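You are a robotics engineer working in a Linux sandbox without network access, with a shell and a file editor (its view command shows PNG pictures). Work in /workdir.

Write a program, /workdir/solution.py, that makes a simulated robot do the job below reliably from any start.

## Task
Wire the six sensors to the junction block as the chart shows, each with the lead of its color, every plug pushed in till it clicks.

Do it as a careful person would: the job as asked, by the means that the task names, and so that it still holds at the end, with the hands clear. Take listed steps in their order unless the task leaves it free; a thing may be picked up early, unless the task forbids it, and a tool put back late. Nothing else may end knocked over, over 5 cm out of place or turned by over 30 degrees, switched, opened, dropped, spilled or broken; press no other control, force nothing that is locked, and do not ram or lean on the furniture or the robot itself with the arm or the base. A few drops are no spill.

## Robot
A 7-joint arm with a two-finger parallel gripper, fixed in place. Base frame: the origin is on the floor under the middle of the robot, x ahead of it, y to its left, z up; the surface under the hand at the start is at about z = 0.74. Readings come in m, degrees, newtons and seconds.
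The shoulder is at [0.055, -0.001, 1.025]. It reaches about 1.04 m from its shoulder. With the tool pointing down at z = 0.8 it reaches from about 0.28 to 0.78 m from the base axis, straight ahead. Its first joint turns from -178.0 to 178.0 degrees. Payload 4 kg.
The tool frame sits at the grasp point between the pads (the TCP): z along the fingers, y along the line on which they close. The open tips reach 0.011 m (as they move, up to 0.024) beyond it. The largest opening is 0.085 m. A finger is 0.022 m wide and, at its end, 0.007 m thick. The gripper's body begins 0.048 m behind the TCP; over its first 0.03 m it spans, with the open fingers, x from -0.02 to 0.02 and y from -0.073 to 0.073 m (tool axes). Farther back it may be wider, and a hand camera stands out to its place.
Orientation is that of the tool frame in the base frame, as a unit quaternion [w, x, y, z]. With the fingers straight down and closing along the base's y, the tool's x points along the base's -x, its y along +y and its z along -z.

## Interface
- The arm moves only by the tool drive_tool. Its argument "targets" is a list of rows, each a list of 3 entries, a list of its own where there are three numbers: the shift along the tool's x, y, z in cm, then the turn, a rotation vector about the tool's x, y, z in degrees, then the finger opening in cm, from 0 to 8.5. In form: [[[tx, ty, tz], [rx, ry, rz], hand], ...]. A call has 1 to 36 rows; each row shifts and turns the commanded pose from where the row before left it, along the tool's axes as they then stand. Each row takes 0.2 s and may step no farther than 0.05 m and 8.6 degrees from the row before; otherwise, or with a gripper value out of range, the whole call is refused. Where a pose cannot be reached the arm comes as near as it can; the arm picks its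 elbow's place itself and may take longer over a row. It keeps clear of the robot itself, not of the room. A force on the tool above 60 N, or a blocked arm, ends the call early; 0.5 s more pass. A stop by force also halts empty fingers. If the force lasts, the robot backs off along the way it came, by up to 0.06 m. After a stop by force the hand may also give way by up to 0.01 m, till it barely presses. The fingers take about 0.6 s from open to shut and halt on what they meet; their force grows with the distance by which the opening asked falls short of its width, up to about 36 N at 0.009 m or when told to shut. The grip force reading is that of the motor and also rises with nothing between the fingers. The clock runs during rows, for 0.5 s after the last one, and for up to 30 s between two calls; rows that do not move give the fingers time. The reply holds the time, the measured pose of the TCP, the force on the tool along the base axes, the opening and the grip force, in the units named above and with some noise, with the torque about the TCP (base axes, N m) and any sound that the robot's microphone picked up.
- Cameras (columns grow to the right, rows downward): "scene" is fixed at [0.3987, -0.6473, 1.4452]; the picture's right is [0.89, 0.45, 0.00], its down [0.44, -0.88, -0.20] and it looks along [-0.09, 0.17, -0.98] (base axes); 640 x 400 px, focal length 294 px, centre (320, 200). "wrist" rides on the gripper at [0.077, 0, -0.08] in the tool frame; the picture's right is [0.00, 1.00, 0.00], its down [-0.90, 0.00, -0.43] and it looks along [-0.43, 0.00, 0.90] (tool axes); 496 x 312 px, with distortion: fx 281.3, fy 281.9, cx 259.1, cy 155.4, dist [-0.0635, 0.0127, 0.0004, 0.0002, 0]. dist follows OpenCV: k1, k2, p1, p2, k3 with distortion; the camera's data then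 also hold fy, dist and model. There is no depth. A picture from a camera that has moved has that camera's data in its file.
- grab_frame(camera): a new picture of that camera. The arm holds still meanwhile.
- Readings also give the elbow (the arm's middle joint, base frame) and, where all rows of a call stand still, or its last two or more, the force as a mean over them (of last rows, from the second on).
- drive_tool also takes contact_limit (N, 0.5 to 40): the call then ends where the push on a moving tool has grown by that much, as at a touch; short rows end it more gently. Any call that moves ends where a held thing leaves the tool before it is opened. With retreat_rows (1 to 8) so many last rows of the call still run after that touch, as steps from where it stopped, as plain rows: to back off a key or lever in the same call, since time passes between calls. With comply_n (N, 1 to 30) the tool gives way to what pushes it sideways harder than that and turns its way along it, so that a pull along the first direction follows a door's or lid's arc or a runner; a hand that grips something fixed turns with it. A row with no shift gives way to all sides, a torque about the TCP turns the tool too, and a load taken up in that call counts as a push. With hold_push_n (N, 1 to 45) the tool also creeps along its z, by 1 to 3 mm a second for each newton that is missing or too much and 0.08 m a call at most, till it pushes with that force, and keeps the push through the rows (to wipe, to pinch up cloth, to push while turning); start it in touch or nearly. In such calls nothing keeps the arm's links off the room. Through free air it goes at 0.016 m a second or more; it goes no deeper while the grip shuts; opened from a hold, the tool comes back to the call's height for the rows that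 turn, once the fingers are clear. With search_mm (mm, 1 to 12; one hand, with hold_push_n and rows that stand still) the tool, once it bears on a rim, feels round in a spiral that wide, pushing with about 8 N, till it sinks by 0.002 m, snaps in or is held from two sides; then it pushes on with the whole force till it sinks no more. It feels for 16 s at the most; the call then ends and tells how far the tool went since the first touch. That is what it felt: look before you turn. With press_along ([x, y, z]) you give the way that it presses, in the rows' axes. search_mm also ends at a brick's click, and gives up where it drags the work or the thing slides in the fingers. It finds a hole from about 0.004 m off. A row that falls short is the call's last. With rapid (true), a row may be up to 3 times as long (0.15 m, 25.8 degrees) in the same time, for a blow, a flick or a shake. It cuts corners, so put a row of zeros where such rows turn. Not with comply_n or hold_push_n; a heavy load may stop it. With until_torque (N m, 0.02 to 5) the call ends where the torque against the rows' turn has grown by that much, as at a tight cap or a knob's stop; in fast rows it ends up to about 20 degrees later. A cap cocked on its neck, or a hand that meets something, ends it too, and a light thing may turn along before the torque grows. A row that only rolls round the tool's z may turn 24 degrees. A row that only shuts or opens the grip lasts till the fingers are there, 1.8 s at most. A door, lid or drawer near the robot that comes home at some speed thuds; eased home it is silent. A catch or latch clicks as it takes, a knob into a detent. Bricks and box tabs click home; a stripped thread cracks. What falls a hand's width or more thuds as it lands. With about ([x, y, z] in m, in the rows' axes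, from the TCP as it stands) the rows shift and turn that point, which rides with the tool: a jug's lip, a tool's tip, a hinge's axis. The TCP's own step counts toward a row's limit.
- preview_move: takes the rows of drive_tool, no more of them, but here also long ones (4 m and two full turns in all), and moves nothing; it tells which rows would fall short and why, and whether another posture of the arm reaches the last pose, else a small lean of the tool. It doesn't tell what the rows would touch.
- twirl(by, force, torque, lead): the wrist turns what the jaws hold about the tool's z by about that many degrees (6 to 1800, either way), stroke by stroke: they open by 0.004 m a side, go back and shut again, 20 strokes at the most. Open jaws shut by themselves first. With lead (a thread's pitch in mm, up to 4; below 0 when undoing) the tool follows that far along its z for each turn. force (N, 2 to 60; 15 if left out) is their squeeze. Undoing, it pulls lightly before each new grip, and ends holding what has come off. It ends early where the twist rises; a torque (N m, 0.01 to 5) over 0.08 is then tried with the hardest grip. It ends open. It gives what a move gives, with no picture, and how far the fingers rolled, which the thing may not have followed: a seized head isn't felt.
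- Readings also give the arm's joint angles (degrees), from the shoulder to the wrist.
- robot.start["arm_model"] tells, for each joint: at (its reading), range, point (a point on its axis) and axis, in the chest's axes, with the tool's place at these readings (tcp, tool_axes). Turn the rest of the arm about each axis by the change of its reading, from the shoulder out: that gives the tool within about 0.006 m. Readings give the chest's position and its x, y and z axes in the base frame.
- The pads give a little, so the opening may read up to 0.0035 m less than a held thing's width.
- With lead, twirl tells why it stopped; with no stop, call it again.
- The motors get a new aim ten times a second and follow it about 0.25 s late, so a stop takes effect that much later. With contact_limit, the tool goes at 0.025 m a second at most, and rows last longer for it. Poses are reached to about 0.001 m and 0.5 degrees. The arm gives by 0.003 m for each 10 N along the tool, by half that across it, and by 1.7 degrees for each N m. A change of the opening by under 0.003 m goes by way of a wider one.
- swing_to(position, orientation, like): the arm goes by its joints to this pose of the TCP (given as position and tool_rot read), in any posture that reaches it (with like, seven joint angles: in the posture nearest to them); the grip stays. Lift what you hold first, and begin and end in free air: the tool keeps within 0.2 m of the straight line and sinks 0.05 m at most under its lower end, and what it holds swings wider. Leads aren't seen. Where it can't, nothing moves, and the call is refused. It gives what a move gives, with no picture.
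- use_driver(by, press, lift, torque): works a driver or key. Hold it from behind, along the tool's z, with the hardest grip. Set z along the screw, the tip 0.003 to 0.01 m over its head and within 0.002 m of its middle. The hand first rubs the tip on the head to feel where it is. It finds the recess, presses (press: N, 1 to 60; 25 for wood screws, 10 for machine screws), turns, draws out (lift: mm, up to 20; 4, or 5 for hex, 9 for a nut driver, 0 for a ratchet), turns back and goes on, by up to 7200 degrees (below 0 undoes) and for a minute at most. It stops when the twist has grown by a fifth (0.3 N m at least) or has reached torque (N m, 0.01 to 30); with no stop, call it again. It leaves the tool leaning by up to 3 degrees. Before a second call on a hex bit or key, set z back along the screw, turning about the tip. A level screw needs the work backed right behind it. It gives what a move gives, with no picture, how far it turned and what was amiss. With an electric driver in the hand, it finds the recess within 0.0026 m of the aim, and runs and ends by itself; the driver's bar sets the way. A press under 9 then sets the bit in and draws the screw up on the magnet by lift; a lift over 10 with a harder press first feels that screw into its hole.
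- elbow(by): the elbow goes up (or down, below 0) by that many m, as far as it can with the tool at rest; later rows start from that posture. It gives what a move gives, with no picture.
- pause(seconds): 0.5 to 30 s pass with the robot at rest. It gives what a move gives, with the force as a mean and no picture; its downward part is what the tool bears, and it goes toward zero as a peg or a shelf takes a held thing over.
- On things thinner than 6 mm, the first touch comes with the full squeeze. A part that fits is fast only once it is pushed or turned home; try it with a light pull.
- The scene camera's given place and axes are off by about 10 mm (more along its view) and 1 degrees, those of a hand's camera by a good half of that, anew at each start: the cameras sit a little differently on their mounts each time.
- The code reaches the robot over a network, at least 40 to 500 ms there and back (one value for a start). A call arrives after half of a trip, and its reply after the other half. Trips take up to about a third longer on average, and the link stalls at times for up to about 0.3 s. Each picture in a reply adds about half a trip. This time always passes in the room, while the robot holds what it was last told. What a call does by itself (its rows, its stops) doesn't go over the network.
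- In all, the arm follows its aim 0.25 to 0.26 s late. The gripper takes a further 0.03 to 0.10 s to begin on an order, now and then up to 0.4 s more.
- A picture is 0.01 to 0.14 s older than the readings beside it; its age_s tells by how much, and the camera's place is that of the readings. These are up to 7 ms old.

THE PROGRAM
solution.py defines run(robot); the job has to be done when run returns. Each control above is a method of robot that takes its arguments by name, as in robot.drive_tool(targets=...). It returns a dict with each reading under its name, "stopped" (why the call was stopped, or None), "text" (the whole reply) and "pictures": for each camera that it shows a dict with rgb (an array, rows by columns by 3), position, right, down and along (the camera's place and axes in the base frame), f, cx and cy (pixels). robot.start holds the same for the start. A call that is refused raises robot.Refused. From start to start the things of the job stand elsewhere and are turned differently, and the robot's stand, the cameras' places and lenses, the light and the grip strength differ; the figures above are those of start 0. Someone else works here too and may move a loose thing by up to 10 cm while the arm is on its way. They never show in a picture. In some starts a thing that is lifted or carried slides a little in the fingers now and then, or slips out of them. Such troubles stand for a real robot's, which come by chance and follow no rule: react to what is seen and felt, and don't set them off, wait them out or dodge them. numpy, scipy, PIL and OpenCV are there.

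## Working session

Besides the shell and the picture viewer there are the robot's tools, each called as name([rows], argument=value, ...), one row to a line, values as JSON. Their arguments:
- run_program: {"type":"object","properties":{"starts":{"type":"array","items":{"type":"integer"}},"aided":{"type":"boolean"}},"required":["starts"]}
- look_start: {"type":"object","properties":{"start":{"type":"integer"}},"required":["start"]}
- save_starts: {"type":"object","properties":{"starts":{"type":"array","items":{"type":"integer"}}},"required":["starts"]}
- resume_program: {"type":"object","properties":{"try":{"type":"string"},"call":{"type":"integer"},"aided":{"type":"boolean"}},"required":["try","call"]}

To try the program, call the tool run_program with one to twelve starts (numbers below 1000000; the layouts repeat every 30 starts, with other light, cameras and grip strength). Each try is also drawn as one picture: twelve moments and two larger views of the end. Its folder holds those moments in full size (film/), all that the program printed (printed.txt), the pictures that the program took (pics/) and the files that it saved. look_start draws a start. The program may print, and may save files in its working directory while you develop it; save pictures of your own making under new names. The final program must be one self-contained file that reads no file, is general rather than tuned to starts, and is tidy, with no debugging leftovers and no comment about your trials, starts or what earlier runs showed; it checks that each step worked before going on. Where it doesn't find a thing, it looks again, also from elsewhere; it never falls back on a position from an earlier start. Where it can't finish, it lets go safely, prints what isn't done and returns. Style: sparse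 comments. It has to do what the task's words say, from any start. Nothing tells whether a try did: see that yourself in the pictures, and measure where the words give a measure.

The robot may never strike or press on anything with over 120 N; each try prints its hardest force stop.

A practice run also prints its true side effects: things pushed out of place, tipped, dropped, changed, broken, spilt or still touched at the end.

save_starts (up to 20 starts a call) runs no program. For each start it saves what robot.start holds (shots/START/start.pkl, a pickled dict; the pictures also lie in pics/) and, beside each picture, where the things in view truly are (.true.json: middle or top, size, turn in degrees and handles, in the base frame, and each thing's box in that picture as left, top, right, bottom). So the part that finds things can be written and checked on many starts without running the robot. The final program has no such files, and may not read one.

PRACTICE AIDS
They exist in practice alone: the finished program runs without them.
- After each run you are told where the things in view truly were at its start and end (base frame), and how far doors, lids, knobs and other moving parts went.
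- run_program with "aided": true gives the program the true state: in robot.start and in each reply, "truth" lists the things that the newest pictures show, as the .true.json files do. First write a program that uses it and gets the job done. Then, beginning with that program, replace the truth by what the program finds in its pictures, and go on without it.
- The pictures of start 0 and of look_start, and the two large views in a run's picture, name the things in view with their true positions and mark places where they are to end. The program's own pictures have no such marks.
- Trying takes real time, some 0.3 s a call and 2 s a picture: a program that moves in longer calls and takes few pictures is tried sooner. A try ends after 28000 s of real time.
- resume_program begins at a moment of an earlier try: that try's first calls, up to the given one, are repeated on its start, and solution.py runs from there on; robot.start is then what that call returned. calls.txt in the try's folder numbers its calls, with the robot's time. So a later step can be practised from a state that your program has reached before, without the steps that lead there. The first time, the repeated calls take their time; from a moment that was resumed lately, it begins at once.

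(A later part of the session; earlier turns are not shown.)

```bash
cd /workdir; cat dev/p8_job.py
```

```text
# --------------------------------------------------------------------- job

TRIES = 10         # for each lead
SPAN = 0.37        # how far apart a lead's plugs may be put
HANGING = 0.53     # the height at which a lead hangs free
OVER_RAIL = 0.07   # and how much more it needs to clear the rail
SIDES = {SENSORS: -1, BLOCK: 1}
STATIONS = {-1: [(-0.4, 0.15), (-0.4, -0.05)], 0: [(0, -0.03)], 1: [(0.4, -0.05), (0.4, 0.15)]}
EVERYWHERE = [*STATIONS[-1], *STATIONS[0], *STATIONS[1]]


class Job(Hand):
    def __init__(self, robot):
        super().__init__(robot)
        self.wiring = {}
        self.failures = dict.fromkeys(COLOURS, 0)
        self.missed = {colour: [] for colour in COLOURS}   # places where a plug could not be taken

    # ---- getting to know the bench

    def find_rail(self):
        best = (0.0, None)
        for z, side in product((1.24, 1.3), (0, -40, 40, -75, 75)):
            if self.arm.swing(0.46 * heading(rad(side)) + z * UP, tool_axes(rad(side), rad(25))):
                best = max(best, rail_in(self.look([])), key=lambda found: found[0])
            if best[0] > 0.62:
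                break
        if best[0] < 0.5:
            raise Trouble("the sensors and the block are not in sight")
        return best[1]

    def view_chart(self, attempt=0):
        """Finds where the chart stands, and gives its lines if they can be read."""
        bench = self.bench
        u, distance = ((0, 0.45), (0.08, 0.38), (-0.08, 0.38), (0, 0.55))[attempt % 4]
        view = self.look_at(bench.place(u, 0.2, 0.13), distance, bench.yaw, (60, 50, 70), [])
        chart = view and chart_in(view, bench.origin, bench.yaw)
        if chart:
            bench.chart = chart
            return read_chart(view, chart)
        return None

    def measure_rows(self, attempt):
        rows, views = list(self.bench.rows.values()), []
        for k, row in enumerate(rows):
            view = self.look_at(row.centre, 0.24 + 0.02 * attempt, row.yaw)
            if view:
                views.append(view)
                yaws, lifts = row.yaw + rad(np.arange(-6, 7, 1.5)), np.linspace(-0.024, 0.024, 5)
                score, found = match_tops(view, [(row.kind, 0)], row.centre, yaws, lifts, (0.36, 0.2), 0.002)
                rows[k] = found[0] if score > 0.6 else row
        for k, side in ((1, 1), (0, 1), (0, -1), (1, -1)):
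            point = rows[k].sockets.mean(0)
            views.append(self.look_at(point, 0.2 + 0.01 * attempt, bearing(point) + side * rad(152 - 8 * attempt), (-15, -5, -25)))
        return survey([view for view in views if view], rows)

    def prepare(self):
        self.rise(TABLE_Z + 0.42)
        for attempt in range(3):
            self.bench = None
            self.bench = Bench(self.find_rail(), None)
            self.view_chart(attempt)
            measured = self.measure_rows(attempt)
            self.rise(TABLE_Z + 0.42)
            if measured:
                break
        else:
            raise Trouble("the sockets could not be measured")
        self.bench, self.mount = Bench(measured[0], self.bench.chart), measured[1]
        for attempt in range(8):
            self.wiring = self.view_chart(attempt) or {}
            if self.wiring:
                return
        raise Trouble("the chart could not be read")

    def unfinished(self):
        return [colour for colour in self.wiring if len(self.bench.ends_done(colour)) < 2]

    def scan(self, places, distance=0.42):
        views = [self.look_at(self.bench.place(u, v), distance) for u, v in places]
        self.bench.record([view for view in views if view], self.unfinished())

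    def side_of(self, point):
        return 1 if self.bench.local(point)[0] > 0 else -1

    # ---- planning

    def socket(self, colour, kind):
        row = self.bench.rows[kind]
        return row.sockets[self.wiring[colour][kind == BLOCK]], row.inward

    def row_for(self, plug):
        """The row that still lacks this lead, or else the one on the side to which its other end curls."""
        done = self.bench.ends_done(plug.colour)
        if done:
            return BLOCK if SENSORS in done else SENSORS
        twins = [other.centre - plug.centre for other in self.bench.loose
                 if other.colour == plug.colour and 0.015 < np.linalg.norm(other.centre - plug.centre) < 0.2]
        return BLOCK if (twins[0] @ plug.aside < 0 if twins else self.side_of(plug.centre) > 0) else SENSORS

    def anchor(self, colour):
        """Where the cable leaves the lead's seated plug, if it has one."""
        done = self.bench.ends_done(colour)
        return self.bench.seated[colour, done[0]].at([-0.03, 0, 0]) if done else None

    def before(self, held, kind, gap, height=0.0):
        """The tool pose with the held plug's tip this far before its socket."""
        socket, inward = self.socket(held.colour, kind)
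        return tool_for(held, socket - (PLUG_TIP + gap) * inward + height * UP, inward)

    def fits(self, held, kind, margin=0.004):
        home, hover = self.before(held, kind, SEATED - PLUG_TIP), self.before(held, kind, 0.03, 0.07)
        return held.axis[0] > 0.7 and self.room([home], 0.024)[0] > margin and self.reaches(*home) and self.reaches(*hover)

    def plan(self, plug, styles=STYLES):
        """The cheapest grasp of a plug, or None; it gets more wary with each miss at that place."""
        solids = self.obstacles() + [other.solid() for other in self.bench.loose if other is not plug]
        misses = sum(np.linalg.norm(plug.centre - place) < 0.015 for place in self.missed[plug.colour])
        begun = bool(self.bench.ends_done(plug.colour))
        floor = TABLE_Z + (CABLE + 0.0005 if plug.crowded and misses else 0.0015)
        best = None
        for style in styles if misses < 3 - begun else ():
            if best and style[0] >= best.cost:
                break
            grasp = Grasp(plug, style, floor)
            room = self.room(grasp.sweep(), grasp.opening, solids).min() - 0.002 * misses
            if room > 0.001 and grasp.depth < 0.027 and self.reaches(grasp.p, grasp.R) and self.reaches(grasp.above, grasp.R):
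                grasp.direct = self.fits(in_hand(plug, grasp.p, grasp.R), self.row_for(plug))
                grasp.cost += 200 * max(0.0, 0.006 - room) + 2.5 * (not grasp.direct) + 2 * misses
                if (grasp.direct or not begun) and (not best or grasp.cost < best.cost):
                    best = grasp
        return best

    def landing(self, colour, kind):
        """Where the free end can best come down while the other goes to this row, and how cramped it is there."""
        bench, side = self.bench, SIDES[kind]
        first = side * bench.local(self.socket(colour, kind)[0])[0]
        clutter = bench.clutter(colour)
        best_u, best_v = ((0.42, -0.01), (0.45, -0.04), (0.44, 0.02))[self.failures[colour] % 3]
        options = []
        for u, v in product(np.arange(max(0.4, first + 0.2), min(0.49, first + 0.4), 0.01), np.arange(-0.05, 0.031, 0.01)):
            trail = [(u + 0.04, v + 0.04), (u, v), (u + 0.02, v - 0.05), (0.75 * u + 0.25 * first, v - 0.09)]
            cramped = bench.read(clutter, np.array([bench.place(side * a, b) for a, b in trail])).mean()
            options.append((cramped + 0.3 * np.hypot(u - best_u, v - best_v), side * u, v))
        cost, u, v = min(options)
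        return bench.place(u, v), cost

    def choose(self, colours):
        """The grasp that promises least trouble, or None."""
        options = []
        for colour in colours:
            covered = self.bench.covered_by(colour, [other for other in self.unfinished() if other != colour])
            for plug in self.bench.loose:
                grasp = plug.colour == colour and self.plan(plug)
                if grasp:
                    cost = grasp.cost + 1.5 * plug.crowded + 4 * plug.covered + 1.5 * min(covered, 3) + 1.5 * self.failures[colour]
                    if not self.bench.ends_done(colour):
                        kind = self.row_for(plug)
                        cost += 20 * self.landing(colour, kind)[1] + 2.5 * (SIDES[kind] != self.side_of(plug.centre))
                        cost += 8 * min(abs(self.bench.local(plug.centre)[0]), 0.36)
                    options.append((cost, grasp))
        return min(options, key=lambda option: option[0])[1] if options else None

    # ---- moving leads

    def hang(self, foot, lean):
        """Lifts the held lead till it hangs free above a place."""
        arm = self.arm
        height = HANGING + OVER_RAIL * (abs(self.bench.local(foot)[0]) < 0.34)
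        foot = np.array([*foot[:2], TABLE_Z])
        self.carry([(arm.position + 0.05 * UP, arm.axes), (foot + 0.24 * UP, arm.axes),
                    (foot + height * UP, tool_axes(bearing(foot), lean + rad(40)))])

    def lay(self, kind, lean):
        """Lowers the hanging lead's free end onto the table, its bend toward the robot; gives that place."""
        bench, side = self.bench, SIDES[kind]
        spot, _ = self.landing(self.held.colour, kind)
        u, v, _ = bench.local(spot)
        first = bench.local(self.socket(self.held.colour, kind)[0])[0]

        def pose(u, v, height, pitch, yaw):
            return bench.place(u, v, height), tool_axes(bench.yaw + side * rad(yaw), lean + rad(pitch))

        if self.side_of(self.arm.position) != side:
            self.carry([pose(way * side * 0.28, 0, HANGING + OVER_RAIL, 25, 0) for way in (-1, 1)], guard=None, step=0.016)
        if abs(bench.local(self.arm.position)[0]) < 0.34:
            self.carry([pose(side * 0.38, v, HANGING + OVER_RAIL, 30, 20)], guard=None, step=0.012)
        self.carry([pose(u, v, HANGING, 40, 35)], guard=None, step=0.012)
        self.arm.drive([], rest=5)
        self.carry([pose(u - side * 0.05, v - 0.02, 0.3, 40, 35)], guard=None, step=0.012)
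        self.carry([pose(first + side * 0.08, -0.08, 0.2, 0, 17)], guard=None)
        return spot

    def cross_over(self, anchor):
        """Brings the held end of a half-wired lead above its other end."""
        arm, bench = self.arm, self.bench
        u, v, _ = bench.local(arm.position)
        R = tool_axes(bench.yaw, np.arcsin(np.clip(arm.axes[2, 0], 0, 0.6)))
        first = bench.local(anchor)[0]
        self.carry([(arm.position + 0.06 * UP, arm.axes),
                    (bench.place(0.75 * u + 0.25 * first, -0.1 if v < 0.03 else 0.6 * v, 0.18), arm.axes),
                    (bench.place(first, -0.1, 0.22), R)])

    def set_down(self, origin):
        """Lays the held plug on a clear spot within the lead's reach of origin, for a better grasp."""
        points, clutter = self.bench.spots(self.held.colour)
        reach = np.linalg.norm((points - origin)[:, :2], axis=1)
        cost = clutter + 0.1 * np.linalg.norm(points - self.arm.position, axis=1) + np.maximum(0.18 - reach, 0) + 10 * (reach > SPAN - 0.03)
        for k in np.argsort(cost)[:120:3]:
            away = bearing(points[k] - origin)
            for yaw in sorted(bearing(points[k]) + rad(np.array([0, 45, -45, 90, -90])), key=lambda yaw: abs(wrap(yaw - away))):
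                p, R = tool_for(self.held, points[k] + (PLUG_HALF + 0.001) * UP, heading(yaw))
                if self.free(p, R) and self.reaches(p + 0.1 * UP, R):
                    self.carry([(p + 0.16 * UP, R), (p + 0.02 * UP, R)])
                    self.arm.shift(p - self.arm.position, step=0.004, contact_limit=4)
                    self.release()
                    return points[k]
        raise Trouble("no place to lay the plug")

    def grip_cable(self, colour):
        """Grips a loose lead far from its plugs, where it lies by itself."""
        bench = self.bench
        cells = tuple(np.vstack(bench.pieces(colour) + [np.zeros((0, 2), int)]).T)
        points = bench.cells[cells]
        cost = 3 * bench.clutter(colour)[cells] + np.random.default_rng(self.failures[colour]).uniform(0, 0.05, len(points))
        for plug in bench.loose:
            cost -= (plug.colour == colour) * np.minimum(np.linalg.norm(points - plug.centre, axis=1), 0.22)
        self.arm.opening = ASTRIDE
        for k in np.argsort(cost)[:1500:5]:
            around = points[np.linalg.norm(points - points[k], axis=1) < 0.016]
            middle = around.mean(0)
            spread, axes = np.linalg.eigh(np.cov((around - middle)[:, :2].T, bias=True))
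            beside = bench.read(bench.layers["table"], middle + 0.014 * np.outer((-1, 1), [*axes[:, 0], 0]))
            if spread[0] > 0.0025 ** 2 or spread[1] < 0.007 ** 2 or beside.min() < 0.5:
                continue
            outward = axes[:, 1] * np.sign(axes[:, 1] @ middle[:2])
            for tilt, way in product(rad(np.array([0, 15, 30])), (1, -1)):
                R = tool_axes(bearing(way * outward), way * tilt)
                p = np.array([*middle[:2], TABLE_Z + 0.001 + 0.011 * np.sin(tilt)]) - FINGER_TIP * R[:, 2]
                if self.free(p, R, 0.004) and self.free(p - 0.07 * R[:, 2], R, 0.004):
                    return self.close_on(p, R, -R[:, 2], (0.001, 0.009))
        raise Trouble("the lead offers no hold")

    def lay_out(self, colour):
        """Lifts a loose lead by its cable and lays it on a clear strip, its plugs away from the robot."""
        arm, bench = self.arm, self.bench
        self.grip_cable(colour)
        side, clutter = self.side_of(arm.position), bench.clutter(colour)
        strips = [np.linspace(bench.place(side * u, v + 0.04), bench.place(side * u, v - 0.2), 9)
                  for u, v in product(np.arange(0.38, 0.5, 0.02), (0.08, 0.11, 0.14))]
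        strip = min(strips, key=lambda strip: bench.read(clutter, strip).mean() + 0.1 * abs(side * bench.local(strip[0])[0] - 0.43))
        R = tool_axes(bench.yaw + side * rad(60))
        self.carry([(arm.position + 0.05 * UP, arm.axes), (arm.position + 0.42 * UP, arm.axes)])
        self.carry([(strip[1] + 0.42 * UP, R), (strip[1] + 0.3 * UP, R)], guard=None, step=0.012)
        self.carry([(strip[-3] + 0.13 * UP, R), (strip[-1] + 0.035 * UP, R)])
        self.release()

    # ---- plugging in

    def line_up(self, kind):
        """Brings the held plug before its socket, looking till it is found where it is thought to be."""
        for _ in range(3):
            tip = self.held.at([PLUG_TIP, 0, 0])
            self.carry([self.before(self.held, kind, 0.025, 0.02)])
            self.refit_held()
            if not self.fits(self.held, kind, -0.002):
                raise Trouble("the plug has turned in the fingers")
            if np.linalg.norm(self.held.at([PLUG_TIP, 0, 0]) - tip) < 0.003:
                break
        self.carry([self.before(self.held, kind, 0.012)])
        self.arm.settle(*self.before(self.held, kind, 0.004))

    def push_home(self, kind):
        arm = self.arm
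        inward = self.bench.rows[kind].inward
        home, _ = self.before(self.held, kind, SEATED - PLUG_TIP)
        along = (arm.axes.T @ inward).tolist()
        arm.sounds.clear()
        arm.drive([], rest=3, hold_push_n=24, search_mm=6, press_along=along)
        if not arm.clicked() and (home - arm.position) @ inward < 0.008:
            arm.drive([], rest=8, hold_push_n=30, press_along=along)
        arm.drive([], rest=2)

    def stays(self, kind):
        """Whether the held plug holds in its socket against a light pull."""
        arm, inward, pushed = self.arm, self.bench.rows[kind].inward, self.arm.position
        if self.holds():
            arm.shift(-0.01 * inward, step=0.0007, contact_limit=5 + max(0.0, -arm.force @ inward))
        return self.holds() and (pushed - arm.position) @ inward < 0.003

    def seat(self, kind, regripped=False):
        """Pushes the held plug in and lets go if it stays; one that stays without a click is pushed once more."""
        colour = self.held.colour
        socket, inward = self.socket(colour, kind)
        self.push_home(kind)
        if not self.stays(kind):
            self.arm.shift(-0.025 * inward, step=0.003, contact_limit=20)
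            return False
        self.bench.seated[colour, kind] = Plug(colour, socket - SEATED * inward, inward)
        self.release()
        return self.arm.clicked() or regripped or self.reseat(colour, kind)

    def take_seated(self, colour, kind):
        plug = self.bench.seated[colour, kind]
        try:
            self.take(Grasp(plug.moved(along=-0.001), STYLES[0], TABLE_Z))
        except Empty:
            del self.bench.seated[colour, kind]
            raise
        del self.bench.seated[colour, kind]
        self.held = self.held.moved(along=0.001)

    def reseat(self, colour, kind):
        """Takes a fresh, square hold of a plug in its socket and pushes again."""
        self.take_seated(colour, kind)
        return self.seat(kind, regripped=True)

    def plug_in(self, kind):
        self.carry([self.before(self.held, kind, 0.05, 0.13), self.before(self.held, kind, 0.03, 0.07)])
        for _ in range(3):
            self.line_up(kind)
            if self.seat(kind):
                return
        raise Trouble("the plug did not go in")

    def pick_up(self, grasp):
        """Looks at the plug again and takes it; gives the grasp used."""
        bench = self.bench
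        if bench.chart.solid().distance(grasp.p) < 0.12:
            self.view_chart()
        colour, place = grasp.plug.colour, grasp.plug.centre
        try:
            for _ in range(3):
                expected, plug = grasp.plug, self.sight(grasp)
                grasp = self.plan(plug, [grasp.style]) or self.plan(plug)
                if not grasp:
                    break
                if np.linalg.norm(plug.centre - expected.centre) < 0.02:
                    self.take(grasp)
                    return grasp
            raise Trouble("the plug is hemmed in")
        except Trouble:
            self.missed[colour].append(place)
            raise

    def wire(self, grasp):
        """Takes a plug and seats it, or lays it where it can be taken better."""
        bench, colour = self.bench, grasp.plug.colour
        grasp = self.pick_up(grasp)
        side, kind, anchor = self.side_of(grasp.plug.centre), self.row_for(grasp.plug), self.anchor(colour)
        bench.loose = [other for other in bench.loose if other.colour != colour]
        places = STATIONS[side]
        if anchor is None:
            self.hang(grasp.plug.at([-0.07, 0, 0]), grasp.style[2])
            anchor = self.lay(kind, grasp.style[2])
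            places = (SIDES[kind] != side) * places + [bench.local(anchor)[:2]]
        else:
            self.cross_over(anchor)
        if grasp.direct:
            self.plug_in(kind)
        else:
            places = [bench.local(self.set_down(anchor))[:2], *places]
        self.scan(places)

    def start_over(self, colour):
        """Pulls a half-wired lead out again and lays its free end anew."""
        bench, kind = self.bench, self.bench.ends_done(colour)[0]
        self.take_seated(colour, kind)
        self.arm.shift(-0.03 * bench.rows[kind].inward, step=0.002, contact_limit=20)
        bench.loose = [other for other in bench.loose if other.colour != colour]
        self.missed[colour] = []
        self.hang(bench.place(SIDES[kind] * 0.31, -0.06), 0.0)
        spot = self.lay(kind, 0.0)
        self.plug_in(kind)
        self.scan([bench.local(spot)[:2]])

    def let_go(self):
        """Leaves whatever is held on the table and lifts the hand."""
        arm = self.arm
        if self.holds():
            anchor = self.anchor(self.held.colour)
            with suppress(Trouble):
                self.rise(TABLE_Z + 0.1)
                self.set_down(arm.position if anchor is None else anchor)
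        if arm.opening == 0:
            if arm.width > 0.001:
                arm.shift((TABLE_Z + 0.03 - arm.position[2]) * UP, step=0.005, contact_limit=5)
            self.release()
        self.rise(TABLE_Z + 0.2)

    def search(self, colour):
        """Looks again, closer and wherever the lead shows, till a plug of it can be grasped."""
        bench, done = self.bench, self.bench.ends_done(colour)
        if done:
            self.scan([(SIDES[done[0]] * 0.36, -0.02)], 0.3)
            self.scan(STATIONS[SIDES[done[0]]])
            return self.choose([colour])
        self.scan(EVERYWHERE)
        places = [*product((-0.5, -0.3, -0.1, 0.1, 0.3, 0.5), (-0.1, 0.1)), *product((-0.5, -0.3, 0.3, 0.5), (0.3,))]
        shown = [bench.local(bench.cells[tuple(piece.T)])[:, :2] for piece in bench.pieces(colour)]
        for place in places:
            grasp = self.choose([colour])
            if grasp:
                return grasp
            if not shown or np.linalg.norm(np.vstack(shown) - place, axis=1).min() < 0.12:
                self.scan([place], 0.3)
        return self.choose([colour])

    def advance(self):
        """Does the next step; tells whether any was left."""
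        colours = [colour for colour in self.unfinished() if self.failures[colour] < TRIES]
        colours = [colour for colour in colours if self.bench.ends_done(colour)] or colours
        if not colours:
            return False
        grasp = self.choose(colours)
        colour = grasp.plug.colour if grasp else min(colours, key=self.failures.get)
        try:
            grasp = grasp or self.search(colour)
            self.failures[colour] += not (grasp and grasp.direct)
            if grasp:
                self.wire(grasp)
            elif self.bench.ends_done(colour):
                self.start_over(colour)
            else:
                self.lay_out(colour)
                self.scan(STATIONS[self.side_of(self.arm.position)])
        except Trouble:
            self.failures[colour] += 1
            self.let_go()
            self.scan(EVERYWHERE)
        return True

    # ---- checking

    def doubtful(self):
        """The seated plugs that don't look it from either of two views."""
        bench, doubts = self.bench, []
        for kind, row in bench.rows.items():
            plugs = {key: plug for key, plug in bench.seated.items() if key[1] == kind}
            for distance, skew in ((0.22, 0), (0.27, 0.5)):
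                view = plugs and self.look_at(row.sockets.mean(0) - SEATED * row.inward, distance, row.yaw + skew, solids=bench.fixtures())
                for key, plug in list(plugs.items()) if view else []:
                    seen = fit_plug(plug, [view], dict(along=0.002, aside=0.001, yaw=0.03))
                    if seen.body > 0.55 and np.linalg.norm(seen.centre - plug.centre) < 0.002:
                        del plugs[key]
            doubts += plugs
        return doubts

    def work(self):
        self.prepare()
        for _ in range(3):
            self.scan(EVERYWHERE)
            while self.advance():
                pass
            for colour, kind in self.doubtful():
                try:
                    self.reseat(colour, kind) or self.plug_in(kind)
                except Trouble:
                    self.let_go()
            if all(self.failures[colour] >= TRIES for colour in self.unfinished()):
                break


def run(robot):
    job = Job(robot)
    try:
        job.work()
    except (Trouble, robot.Refused) as trouble:
        print("Stopped:", trouble)
    job.let_go()
    job.rise()
    left = job.unfinished() if job.wiring else COLOURS
    print("Not wired: the " + ", ".join(left) + " lead" if left else "All six sensors are wired.")
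```

run_program(starts=[32,37,41,46,52,31])

```text
start 32: the program ran to its end; ended at 2004 s after 970 calls; force stops 0; side effects: cw green lead a on the floor; cw green lead b on the floor; picture: runs/026_start32/film.png
truly, at the start (base frame, m): yellow lead middle [0.484, -0.331, 0.785]; yellow plug middle [0.582, -0.364, 0.747], turned -104.0 degrees; yellow plug middle [0.571, -0.408, 0.748], turned -104.0 degrees; green lead middle [0.414, 0.453, 0.743]; green plug middle [0.548, 0.457, 0.747], turned -98.0 degrees; green plug middle [0.542, 0.412, 0.747], turned -98.0 degrees; orange lead middle [0.384, -0.585, 0.743]; orange plug middle [0.515, -0.612, 0.747], turned -111.0 degrees; orange plug middle [0.499, -0.654, 0.747], turned -111.0 degrees; blue lead middle [0.59, 0.225, 0.743]; blue plug middle [0.724, 0.211, 0.747], turned -106.0 degrees; blue plug middle [0.712, 0.167, 0.747], turned -106.0 degrees; red lead middle [0.616, 0.361, 0.743]; red plug middle [0.75, 0.333, 0.747], turned -124.0 degrees; red plug middle [0.725, 0.296, 0.747], turned -124.0 degrees; white lead middle [0.457, -0.5, 0.743]
truly, at the end (base frame, m): yellow lead middle [0.377, -0.021, 0.77]; yellow plug middle [0.456, -0.19, 0.78], turned -91.0 degrees; yellow plug middle [0.456, 0.15, 0.781], turned -89.0 degrees; orange lead middle [0.348, -0.04, 0.772]; orange plug middle [0.456, -0.15, 0.78], turned -90.0 degrees; orange plug middle [0.456, 0.07, 0.781], turned -90.0 degrees; blue lead middle [0.376, -0.143, 0.761]; blue plug middle [0.456, -0.31, 0.78], turned -91.0 degrees; blue plug middle [0.456, 0.029, 0.78], turned -89.0 degrees; red lead middle [0.373, -0.178, 0.765]; red plug middle [0.456, -0.35, 0.781], turned -91.0 degrees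; red plug middle [0.456, -0.01, 0.78], turned -90.0 degrees; white lead middle [0.353, -0.161, 0.762]; white plug middle [0.456, -0.27, 0.78], turned -91.0 degrees; white plug middle [0.456, -0.05, 0.779], turned -90.0 degrees
ABORTED
cpu 144 views 213 1995.1  ["211:close_on:something is in the fingers' way", "249:close_on:something is in the fingers' way", '268:search blue', '286:over blue', '711:search red', '725:over red', '817:search red', '829:over red', '1331:search green', '1442:drag green', '1442:grip_cable:the lead offers no hold', '1467:search green', '1582:drag green', '1582:grip_cable:the lead offers no hold', '1607:search green', '1719:drag green', '1719:grip_cable:the lead offers no hold', '1744:search green', '1856:drag green', '1856:grip_cable:the lead offers no hold', '1881:search green', '1995:drag green', '1995:grip_cable:the lead offers no hold']

start 37: the program ran to its end; ended at 2004 s after 767 calls; force stops 0; side effects: cw orange lead b is still touched; picture: runs/026_start37/film.png
truly, at the start (base frame, m): yellow lead middle [0.53, -0.368, 0.743]; yellow plug middle [0.663, -0.34, 0.747], turned -93.0 degrees; yellow plug middle [0.661, -0.385, 0.747], turned -93.0 degrees; green lead middle [0.379, 0.429, 0.745]; green plug middle [0.494, 0.5, 0.747], turned -68.0 degrees; green plug middle [0.509, 0.457, 0.749], turned -67.0 degrees; orange lead middle [0.618, -0.541, 0.743]; orange plug middle [0.75, -0.515, 0.747], turned -114.0 degrees; orange plug middle [0.732, -0.556, 0.747], turned -114.0 degrees; blue lead middle [0.555, 0.291, 0.743]; blue plug middle [0.687, 0.269, 0.747], turned -109.0 degrees; blue plug middle [0.672, 0.226, 0.747], turned -109.0 degrees; red lead middle [0.472, 0.42, 0.743];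 red plug middle [0.608, 0.431, 0.747], turned -93.0 degrees; red plug middle [0.599, 0.387, 0.747], turned -90.0 degrees; white lead middle [0.519, -0.5, 0.743]
truly, at the end (base frame, m): yellow lead middle [0.373, 0.03, 0.766]; yellow plug middle [0.456, -0.14, 0.78], turned -91.0 degrees; yellow plug middle [0.456, 0.2, 0.781], turned -89.0 degrees; green lead middle [0.37, -0.011, 0.768]; green plug middle [0.456, -0.18, 0.781], turned -91.0 degrees; green plug middle [0.455, 0.159, 0.78], turned -89.0 degrees; orange lead middle [0.324, -0.153, 0.78]; orange plug middle [0.408, -0.315, 0.752], turned 122.0 degrees; orange plug middle [0.417, -0.098, 0.849], turned 90.0 degrees; blue lead middle [0.392, -0.095, 0.761]; blue plug middle [0.456, -0.26, 0.78], turned -22.0 degrees; blue plug middle [0.456, 0.079, 0.78], turned -89.0 degrees; red lead middle [0.372, -0.13, 0.776]; red plug middle [0.456, -0.3, 0.781], turned -91.0 degrees; red plug middle [0.456, 0.039, 0.78], turned -89.0 degrees; white lead middle [0.355, -0.111, 0.762]
ABORTED
cpu 125 views 128 1997.7  ['842:sight:the plug is not where it was', '952:setdown', '1050:push False []', '1058:reseat', '1164:search orange', '1224:pick_up:the plug is hemmed in', '1255:search orange', '1329:drag orange', '1500:search orange', '1511:over orange', '1601:search orange', '1612:over orange', '1709:search orange', '1720:over orange', '1818:search orange', '1828:over orange', '1922:search orange', '1933:over orange']

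start 41: the program ran to its end; ended at 2007 s after 783 calls; force stops 0; side effects: cw yellow lead a on the floor; cw yellow lead b on the floor; picture: runs/026_start41/film.png
truly, at the start (base frame, m): yellow lead middle [0.112, -0.577, 0.744]; yellow plug middle [0.24, -0.568, 0.747], turned -134.0 degrees; yellow plug middle [0.208, -0.6, 0.747], turned -134.0 degrees; green lead middle [0.793, -0.104, 0.743]; green plug middle [0.842, -0.229, 0.747], turned -168.0 degrees; green plug middle [0.798, -0.238, 0.747], turned -167.0 degrees; orange lead middle [0.068, -0.774, 0.743]; orange plug middle [0.191, -0.827, 0.747], turned -123.0 degrees; orange plug middle [0.167, -0.865, 0.747], turned -123.0 degrees; blue lead middle [0.593, -0.111, 0.743]; blue plug middle [0.712, -0.174, 0.747], turned -128.0 degrees; blue plug middle [0.684, -0.21, 0.747], turned -128.0 degrees; red lead middle [0.701, 0.005, 0.743]; red plug middle [0.781, -0.103, 0.748], turned -153.0 degrees; red plug middle [0.74, -0.123, 0.747], turned -153.0 degrees; white lead middle [0.149, -0.718, 0.743]
truly, at the end (base frame, m): green lead middle [0.291, -0.235, 0.765]; green plug middle [0.231, -0.414, 0.781], turned -135.0 degrees; green plug middle [0.471, -0.174, 0.781], turned -135.0 degrees; orange lead middle [0.09, -0.941, 0.658]; orange plug middle [0.235, -0.877, 0.748], turned -156.0 degrees; blue lead middle [0.235, -0.294, 0.764]; blue plug middle [0.174, -0.471, 0.781], turned -136.0 degrees; blue plug middle [0.414, -0.231, 0.781], turned -134.0 degrees; red lead middle [0.209, -0.32, 0.77]; red plug middle [0.146, -0.499, 0.781], turned -136.0 degrees; red plug middle [0.386, -0.259, 0.78], turned -134.0 degrees; white lead middle [0.206, -0.293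, 0.766]; white plug middle [0.202, -0.443, 0.781], turned -136.0 degrees; white plug middle [0.358, -0.287, 0.781], turned -135.0 degrees; wiring chart middle [0.475, -0.431, 0.873], turned -139.0 degrees
ABORTED
cpu 289 views 175 2000.0  ['643:search yellow', '656:over yellow', '693:carry:the lead caught or slipped', '716:setdown', '846:search green', '860:over green', '1224:search orange', '1286:drag orange', '1286:grip_cable:the lead offers no hold', '1324:search yellow', '1463:drag yellow', '1463:grip_cable:the lead offers no hold', '1495:search orange', '1559:drag orange', '1559:grip_cable:the lead offers no hold', '1597:search yellow', '1737:drag yellow', '1737:grip_cable:the lead offers no hold', '1767:search orange', '1831:drag orange', '1831:grip_cable:the lead offers no hold', '1873:search yellow']

start 46: the program ran to its end; ended at 1699 s after 640 calls; force stops 0; side effects: none; picture: runs/026_start46/film.png
truly, at the start (base frame, m): yellow lead middle [0.593, -0.226, 0.745]; yellow plug middle [0.689, -0.132, 0.748], turned -56.0 degrees; yellow plug middle [0.714, -0.169, 0.748], turned -56.0 degrees; green lead middle [0.365, 0.628, 0.743]; green plug middle [0.493, 0.668, 0.747], turned -82.0 degrees; green plug middle [0.499, 0.623, 0.747], turned -82.0 degrees; orange lead middle [0.539, -0.44, 0.743]; orange plug middle [0.67, -0.413, 0.747], turned -88.0 degrees; orange plug middle [0.672, -0.458, 0.747], turned -88.0 degrees; blue lead middle [0.468, 0.399, 0.743]; blue plug middle [0.576, 0.451, 0.747], turned -54.0 degrees; blue plug middle [0.602, 0.415, 0.747], turned -54.0 degrees; red lead middle [0.61, 0.563, 0.743]; red plug middle [0.745, 0.564, 0.747], turned -99.0 degrees; red plug middle [0.738, 0.52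, 0.747], turned -99.0 degrees; white lead middle [0.611, -0.202, 0.744]
truly, at the end (base frame, m): yellow lead middle [0.369, 0.179, 0.771]; yellow plug middle [0.456, 0.01, 0.781], turned -91.0 degrees; yellow plug middle [0.455, 0.349, 0.78], turned -89.0 degrees; green lead middle [0.373, 0.14, 0.773]; green plug middle [0.456, -0.03, 0.781], turned -90.0 degrees; green plug middle [0.456, 0.31, 0.781], turned -90.0 degrees; orange lead middle [0.357, 0.159, 0.76]; orange plug middle [0.456, 0.05, 0.781], turned -90.0 degrees; orange plug middle [0.456, 0.27, 0.781], turned -90.0 degrees; blue lead middle [0.381, 0.061, 0.767]; blue plug middle [0.456, -0.11, 0.78], turned -91.0 degrees; blue plug middle [0.456, 0.229, 0.78], turned -89.0 degrees; red lead middle [0.371, 0.02, 0.77]; red plug middle [0.456, -0.15, 0.78], turned -91.0 degrees; red plug middle [0.456, 0.189, 0.779], turned -89.0 degrees; white lead middle [0.355, 0.041, 0.77]
All six sensors are wired.
cpu 142 views 115 1694.8  ['498:carry:the lead caught or slipped', '812:search yellow', '828:over yellow', '1008:search white', '1085:drag white', '1188:carry:the lead caught or slipped', '1392:search green', '1433:drag green']

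start 52: the program ran to its end; ended at 1846 s after 649 calls; force stops 0; side effects: none; picture: runs/026_start52/film.png
truly, at the start (base frame, m): yellow lead middle [0.19, -0.505, 0.776]; green lead middle [0.829, 0.012, 0.742]; green plug middle [0.885, -0.11, 0.747], turned -165.0 degrees; green plug middle [0.841, -0.122, 0.747], turned -165.0 degrees; orange lead middle [0.127, -0.727, 0.743]; blue lead middle [0.664, -0.143, 0.743]; blue plug middle [0.776, -0.217, 0.747], turned -133.0 degrees; blue plug middle [0.745, -0.25, 0.747], turned -133.0 degrees; red lead middle [0.621, -0.022, 0.743]; red plug middle [0.733, -0.096, 0.747], turned -133.0 degrees; red plug middle [0.703, -0.129, 0.747], turned -133.0 degrees; white lead middle [0.098, -0.649, 0.743]; white plug middle [0.227, -0.686, 0.747], turned -116.0 degrees; white plug middle [0.207, -0.727, 0.747], turned -116.0 degrees; wiring chart middle [0.577, -0.465, 0.873], turned -115.0 degrees
truly, at the end (base frame, m): yellow lead middle [0.323, -0.208, 0.764]; yellow plug middle [0.259, -0.386, 0.78], turned -136.0 degrees; yellow plug middle [0.499, -0.146, 0.78], turned -135.0 degrees; green lead middle [0.292, -0.238, 0.765]; green plug middle [0.231, -0.414, 0.781], turned -136.0 degrees; green plug middle [0.471, -0.174, 0.78], turned -134.0 degrees; orange lead middle [0.3, -0.208, 0.767]; orange plug middle [0.287, -0.358, 0.781], turned -135.0 degrees; orange plug middle [0.443, -0.202, 0.78], turned -135.0 degrees; blue lead middle [0.233, -0.292, 0.779]; blue plug middle [0.414, -0.231, 0.78], turned 45.0 degrees; blue plug middle [0.174, -0.471, 0.781], turned 45.0 degrees; red lead middle [0.208, -0.321, 0.767]; red plug middle [0.146, -0.499, 0.78], turned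 -135.0 degrees; red plug middle [0.386, -0.259, 0.78], turned -134.0 degrees; white lead middle [0.208, -0.294, 0.761]
All six sensors are wired.
cpu 102 views 108 1840.8  ['252:sight:the plug is not where it was', '466:search white', '481:over white', '761:search red', '776:over red', '1277:setdown', '1493:search blue', '1548:drag blue']

start 31: the program ran to its end; ended at 1071 s after 455 calls; force stops 0; side effects: none; picture: runs/026_start31/film.png
truly, at the start (base frame, m): yellow lead middle [0.12, -0.505, 0.744]; yellow plug middle [0.246, -0.553, 0.747], turned -138.0 degrees; yellow plug middle [0.213, -0.583, 0.747], turned -138.0 degrees; green lead middle [0.791, 0.005, 0.743]; green plug middle [0.904, -0.067, 0.747], turned -132.0 degrees; green plug middle [0.874, -0.1, 0.747], turned -132.0 degrees; orange lead middle [0.145, -0.711, 0.743]; orange plug middle [0.255, -0.787, 0.747], turned -134.0 degrees; orange plug middle [0.224, -0.819, 0.747], turned -134.0 degrees; blue lead middle [0.668, -0.117, 0.744]; blue plug middle [0.692, -0.251, 0.747], turned -177.0 degrees; blue plug middle [0.649, -0.247, 0.747], turned -177.0 degrees; red lead middle [0.72, -0.071, 0.744]; red plug middle [0.832, -0.126, 0.747], turned -133.0 degrees; red plug middle [0.823, -0.166, 0.747], turned -128.0 degrees; white lead middle [-0.013, -0.514, 0.743]
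truly, at the end (base frame, m): yellow lead middle [0.361, -0.189, 0.768]; yellow plug middle [0.295, -0.351, 0.78], turned -136.0 degrees; yellow plug middle [0.534, -0.111, 0.781], turned -134.0 degrees; green lead middle [0.328, -0.202, 0.763]; green plug middle [0.266, -0.379, 0.781], turned -136.0 degrees; green plug middle [0.506, -0.139, 0.78], turned -134.0 degrees; orange lead middle [0.328, -0.173, 0.766]; orange plug middle [0.323, -0.322, 0.781], turned -136.0 degrees; orange plug middle [0.478, -0.167, 0.78], turned -135.0 degrees; blue lead middle [0.27, -0.258, 0.764]; blue plug middle [0.21, -0.435, 0.781], turned -136.0 degrees; blue plug middle [0.45, -0.196, 0.78], turned -134.0 degrees; red lead middle [0.242, -0.283, 0.775]; red plug middle [0.181, -0.464, 0.781], turned -136.0 degrees; red plug middle [0.422, -0.224, 0.78], turned -134.0 degrees; white lead middle [0.243, -0.258, 0.763]
All six sensors are wired.
cpu 60 views 72 1067.9  []
```

```bash
cd /workdir; python3 dev/moves.py 026 2>&1 | head -80; cat dev/show.sh; cat dev/moves.py
```

```text
026_start31
      red (-0.45 0.20) (-0.41 0.22)
   435.0 red after blue: (-0.43 0.30 23)* (-0.38 0.31 21)*
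026_start32
      yellow (0.31 0.09) (0.26 0.10)
      green (-0.51 0.06) (-0.56 0.07)
      orange (0.51 0.04) (0.55 0.02)
   231.0 yellow after blue: (0.31 0.09 -14) (0.26 0.10 -13) (0.22 0.02 148)*
   626.6 orange after yellow: (0.59 0.07 -46)*
   829.8 green after red: (-0.55 0.10 11)* (-0.59 0.09 8)*
026_start37
      red (-0.44 0.12) (-0.48 0.13)
      orange (0.46 0.27)
   824.5 red after green: (-0.42 0.20 -14)* (-0.43 0.23 -31)*
   1214.2 orange after red: (0.58 0.26 -66)*
   1255.7 orange after red: (0.58 0.26 -66) (0.58 0.24 -53)*
026_start41
      orange (0.45 0.24) (0.49 0.25)
   744.2 orange after yellow: (0.46 0.31 71)*
026_start46
      white (0.39 0.23) (0.35 0.26)
   812.7 white after red+yellow: (0.38 0.14 16)* (0.35 0.13 39)* (0.39 0.23 -31) (0.35 0.26 -33)
026_start52
      white (0.33 0.17) (0.37 0.18)
      blue (-0.35 0.22) (-0.40 0.22)
      orange (0.45 0.23) (0.41 0.26)
   242.4 white after yellow: (0.37 0.18 18) (0.32 0.20 10)*
   481.1 orange after yellow+white: (0.59 0.18 -82)*
   776.7 blue after white+red: (-0.32 0.27 -25)*
#!/bin/sh
# run from to
grep -v -e '   view' -e ' scan ' -e 'drive {.contact_limit.: [4-9]}' -e 'hold_push' runs/$1/log.txt | awk -v a=$2 -v b=$3 '$1>=a && $1<=b' | cut -c1-${4:-135}
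import re,sys,glob,numpy as np
for f in sorted(glob.glob('runs/%s_*/log.txt'%sys.argv[1])):
    last={}; handled=set(); since=[]; out=[]
    for l in open(f):
        t=l.split()[0]
        m=re.search(r' (?:take|DRAG) ([a-z]+)',l)
        if m: handled.add(m[1]); since.append(m[1])
        if ' scan ' in l:
            P={}
            for c,u,v,y in re.findall(r'([a-z]+)\[(\S+), (\S+), \S+\] y(\S+)',l): P.setdefault(c,[]).append((float(u),float(v),int(y)))
            for c,ps in P.items():
                if c in handled: continue
                if c in last:
                    d=[min(np.hypot(p[0]-q[0],p[1]-q[1]) for q in last[c]) for p in ps]
                    if max(d)>0.02: out.append('%s %s after %s: %s'%(t,c,'+'.join(dict.fromkeys(since[-2:])),' '.join('(%.2f %.2f %d)%s'%(*p,'*'*bool(x>0.02)) for p,x in zip(ps,d))))
                else: out.append('   %s %s'%(c,' '.join('(%.2f %.2f)'%p[:2] for p in ps))) 
                last[c]=ps
    moved={o.split()[1] for o in out if o[0]!=' '}
    print(f.split('/')[1]); [print('  ',o) for o in out if o[0]!=' ' or o.split()[0] in moved]
```

View /workdir/runs/026_start32/film.png

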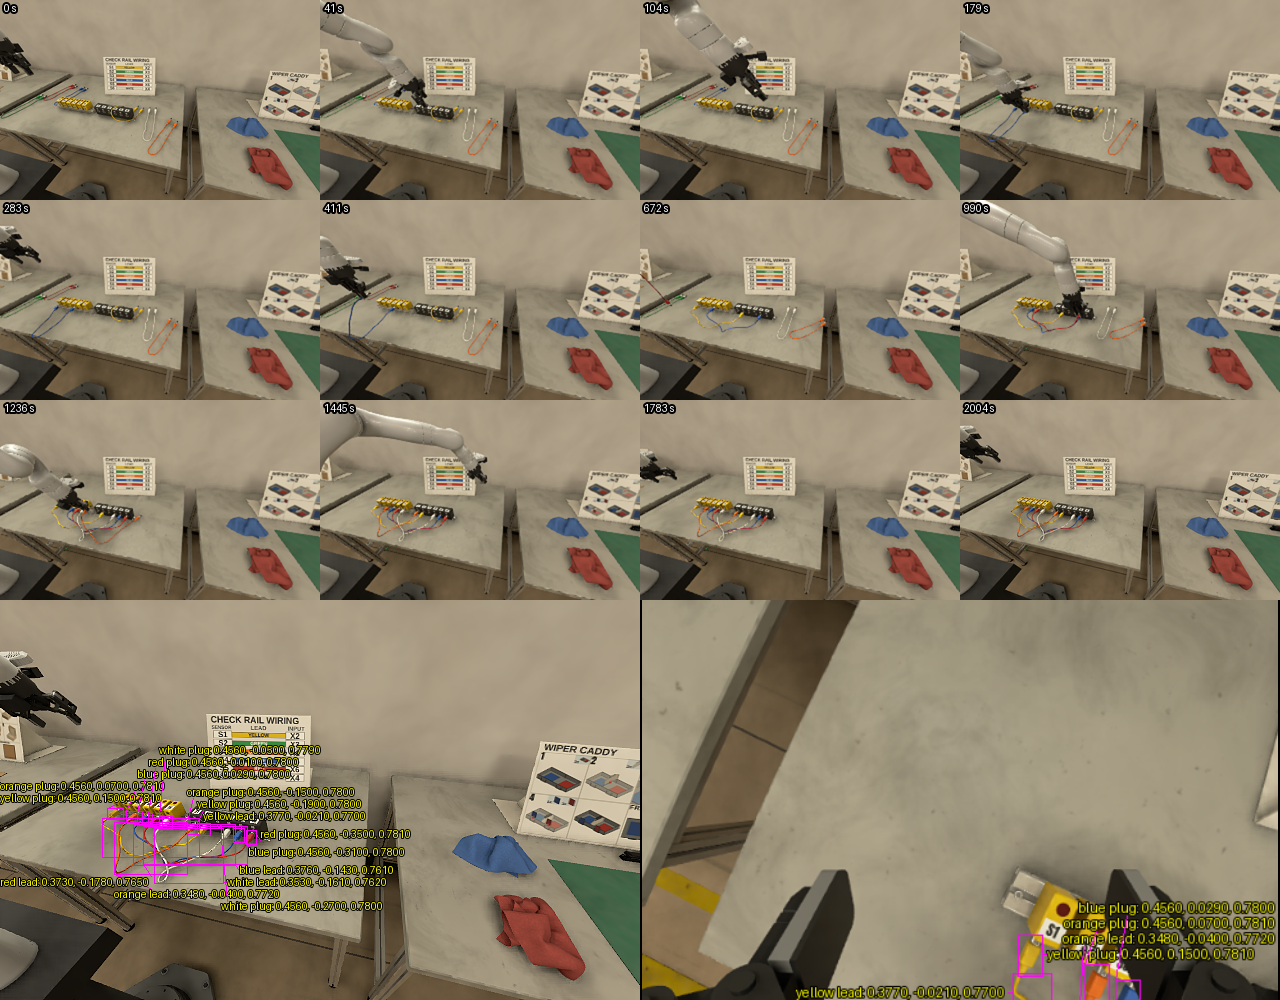

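```bash
cd /workdir; dev/show.sh 026_start32 100 1000 170 | head -90; grep ' scan ' runs/026_start32/log.txt | awk '$1<1100' | sed 's/b[01]\.[0-9]* n[-01.0-9]*//g' | grep -o -e '^ *[0-9.]* ' -e 'green[^;]*' | tr '\n' ' ' | sed 's/ \([0-9]*\.[0-9] \)/\n\1/g'
```

```text
 107.3 WIRE blue[-0.269, 0.231, 0.007] y-15 p0 b0.92 n0.72 flip1 tilt0 roll0 op0.026 cost0.0 direct []
 121.0  sight blue[-0.269, 0.231, 0.007] y-16 p0 b0.91 n0.86
 121.0  take blue[-0.269, 0.231, 0.007] y-16 p0 b0.91 n0.86 flip1 tilt0 roll0 op0.026 cost0.0 direct
 127.9  took 0.0153 c[0.6, -0.0, 18.2] pitch-0.2 yaw0.0 off [-0.5  0.2 -0.1]
 169.5  laid [-0.41, -0.02, 0.0]
 179.5  refit c[0.1, -0.4, 18.7] pitch-0.5 yaw-0.2 0.0152
 187.1  pushed True ['snap'] off [-0.4  0.8  1.3]
 196.9 WIRE blue[-0.297, -0.01, 0.007] y23 p0 b0.90 n0.82 flip1 tilt10 roll-16 op0.026 cost2.4 direct ['S']
 204.7  sight blue[-0.298, -0.01, 0.007] y23 p0 b0.92 n0.87
 204.7  take blue[-0.298, -0.01, 0.007] y23 p0 b0.92 n0.87 flip1 tilt10 roll-16 op0.026 cost2.4 direct
 211.3 !! TROUBLE in close_on something is in the fingers' way | None | w 0.0254 [-0.318, -0.04, 0.117] 
 231.0 WIRE blue[-0.297, -0.009, 0.007] y23 p0 b0.90 n0.80 flip1 tilt10 roll-16 op0.026 cost4.8 direct ['S']
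 243.8  sight blue[-0.297, -0.01, 0.007] y23 p0 b0.90 n0.87
 243.8  take blue[-0.297, -0.01, 0.007] y23 p0 b0.90 n0.87 flip1 tilt10 roll-16 op0.026 cost4.8 direct
 249.3 !! TROUBLE in close_on something is in the fingers' way | None | w 0.0264 [-0.319, -0.04, 0.116] 
 268.8 SEARCH blue
 286.8 START OVER blue
 286.8  take blue[-0.13, -0.025, 0.04] y0 p0 b0.00 n0.00 flip1 tilt0 roll0 op0.026 cost0.0 INDIRECT
 301.6  took 0.0152 c[-0.0, -0.0, 18.2] pitch0.2 yaw0.0 off [-0.3  0.3 -0.4]
 305.2      drive {'contact_limit': 20} stop= heard=pop F=[0.6, -0.3, 1.1] w=0.0147 j= 
 350.5  laid [-0.41, -0.02, 0.0]
 360.6  refit c[0.4, -0.5, 18.2] pitch-1.5 yaw0.2 0.0147
 368.5  pushed True ['snap'] off [-0.4  0.8  0.5]
 377.8 WIRE blue[-0.412, -0.03, 0.007] y47 p0 b0.91 n0.68 flip1 tilt0 roll0 op0.026 cost0.0 direct ['S']
 386.4  sight blue[-0.412, -0.03, 0.007] y46 p0 b0.92 n0.84
 386.4  take blue[-0.412, -0.03, 0.007] y46 p0 b0.92 n0.84 flip1 tilt0 roll0 op0.026 cost0.0 direct
 393.9  took 0.015 c[1.0, -0.0, 18.9] pitch-0.2 yaw0.0 off [-0.5 -0.8  0.6]
 432.0  refit c[0.9, -0.5, 18.9] pitch-0.8 yaw0.3 0.0149
 443.4  pushed True ['snap'] off [0.1 1.3 1.3]
 456.0 WIRE yellow[0.262, 0.102, 0.007] y-13 p0 b0.94 n0.78 flip1 tilt0 roll0 op0.026 cost0.0 direct []
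 468.8  sight yellow[0.263, 0.102, 0.007] y-16 p0 b0.96 n0.85
 468.8  take yellow[0.263, 0.102, 0.007] y-16 p0 b0.96 n0.85 flip1 tilt0 roll0 op0.026 cost0.0 direct
 478.7  took 0.0149 c[0.3, -0.0, 19.9] pitch0.2 yaw-0.0 off [-0.4  0.   1.2]
 520.2  laid [0.41, -0.0, 0.0]
 530.2  refit c[-0.7, -0.6, 20.2] pitch-0.0 yaw-0.1 0.0147
 543.1  pushed True ['snap'] off [-0.3  0.8  1. ]
 551.1 WIRE yellow[0.41, -0.018, 0.007] y-85 p0 b0.97 n0.78 flip1 tilt0 roll0 op0.026 cost0.0 direct ['X']
 557.6  sight yellow[0.409, -0.018, 0.007] y-86 p0 b0.95 n0.86 crowded
 557.6  take yellow[0.409, -0.018, 0.007] y-86 p0 b0.95 n0.86 crowded flip1 tilt0 roll0 op0.026 cost0.0 direct
 563.2  took 0.0149 c[0.1, -0.0, 18.9] pitch0.0 yaw0.0 off [-0.3  0.1  0.2]
 602.8  refit c[-0.3, -0.2, 18.7] pitch-1.8 yaw-0.2 0.0149
 613.8  pushed True ['snap'] off [-0.3 -0.1 -0.4]
 626.6 WIRE red[-0.393, 0.249, 0.007] y-34 p0 b0.92 n0.76 flip1 tilt10 roll0 op0.026 cost0.3 direct []
 637.3  sight red[-0.393, 0.249, 0.007] y-35 p0 b0.94 n0.84
 637.3  take red[-0.393, 0.249, 0.007] y-35 p0 b0.94 n0.84 flip1 tilt10 roll0 op0.026 cost0.3 direct
 644.8  took 0.015 c[0.1, 0.0, 20.5] pitch9.8 yaw-0.0 off [-0.2  0.5  0.6]
 681.7  laid [-0.42, -0.01, 0.0]
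 691.6  refit c[-0.2, -0.4, 20.4] pitch10.3 yaw0.2 0.0151
 702.7  pushed True ['snap'] off [-0.5  1.2  0.9]
 711.5 SEARCH red
 725.2 START OVER red
 725.2  take red[-0.09, -0.025, 0.04] y0 p0 b0.00 n0.00 flip1 tilt0 roll0 op0.026 cost0.0 INDIRECT
 737.1  took 0.0151 c[-0.2, 0.0, 19.0] pitch0.2 yaw-0.0 off [-0.1  0.1  0.4]
 740.7      drive {'contact_limit': 20} stop= heard=pop F=[-0.2, 0.1, 0.0] w=0.0151 j= 
 787.5  laid [-0.44, -0.04, 0.0]
 797.5  refit c[1.1, -0.4, 19.0] pitch0.1 yaw0.2 0.0151
 808.0  pushed True ['snap'] off [-0.4  0.7  1.7]
 817.8 SEARCH red
 829.8 START OVER red
 829.8  take red[-0.09, -0.025, 0.04] y0 p0 b0.00 n0.00 flip1 tilt0 roll0 op0.026 cost0.0 INDIRECT
 842.8  took 0.0144 c[-0.9, 0.0, 18.5] pitch0.5 yaw0.0 off [0.8 0.1 0. ]
 846.4      drive {'contact_limit': 20} stop= heard=pop F=[-0.4, 0.5, -0.2] w=0.0144 j= 
 893.9      drive {} stop= heard=thud F=[0.4, -0.7, -0.2] w=0.0147 j= 
 893.9  laid [-0.44, 0.02, 0.0]
 903.9  refit c[0.2, -0.3, 18.6] pitch-0.6 yaw-0.1 0.0147
 930.2  pushed True ['snap'] off [-1.2  2.4 -0.6]
 941.5 WIRE red[-0.317, -0.004, 0.007] y24 p0 b0.93 n0.80 flip1 tilt0 roll-9 op0.026 cost1.8 direct ['S']
 949.8  sight red[-0.317, -0.005, 0.007] y24 p0 b0.91 n0.86
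 949.8  take red[-0.317, -0.005, 0.007] y24 p0 b0.91 n0.86 flip1 tilt0 roll-9 op0.026 cost1.8 direct
 956.5  took 0.0151 c[-0.2, 0.0, 21.4] pitch-0.3 yaw-0.0 off [ 0.8 -1.  -1. ]
 993.2  refit c[-1.2, -0.5, 21.5] pitch-1.2 yaw-0.0 0.0151

107.3  green[-0.513, 0.061, 0.007] y-8 p0  crowded green[-0.558, 0.068, 0.007] y-8 p0  
196.9  green[-0.513, 0.061, 0.007] y-7 p0  crowded green[-0.558, 0.068, 0.007] y-8 p0  
231.0  green[-0.513, 0.061, 0.007] y-8 p0  crowded green[-0.557, 0.067, 0.007] y-8 p0  
268.8  green[-0.513, 0.061, 0.007] y-8 p0  crowded green[-0.558, 0.067, 0.007] y-8 p0  
279.7  green[-0.513, 0.061, 0.007] y-8 p0  crowded green[-0.558, 0.067, 0.007] y-8 p0  
286.8  green[-0.513, 0.061, 0.007] y-8 p0  crowded green[-0.557, 0.067, 0.007] y-8 p0  
377.8  green[-0.514, 0.061, 0.007] y-7 p0  crowded green[-0.557, 0.067, 0.007] y-8 p0  
456.0  green[-0.513, 0.061, 0.007] y-8 p0  crowded green[-0.558, 0.067, 0.007] y-8 p0  
551.1  green[-0.513, 0.061, 0.007] y-8 p0  crowded green[-0.558, 0.067, 0.007] y-8 p0  
626.6  green[-0.513, 0.061, 0.007] y-8 p0  crowded green[-0.558, 0.067, 0.007] y-8 p0  
711.5  green[-0.513, 0.061, 0.007] y-7 p0  green[-0.558, 0.067, 0.007] y-7 p0  
717.0  green[-0.513, 0.061, 0.007] y-7 p0  green[-0.558, 0.067, 0.007] y-7 p0  
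725.2  green[-0.513, 0.061, 0.007] y-8 p0  green[-0.558, 0.067, 0.007] y-8 p0  
817.8  green[-0.558, 0.067, 0.007] y-8 p0  
823.1  green[-0.558, 0.067, 0.007] y-8 p0  
829.8  green[-0.546, 0.097, 0.007] y11 p0  green[-0.595, 0.085, 0.007] y8 p0  
941.5  green[-0.595, 0.085, 0.007] y8 p0 
1017.3  
```

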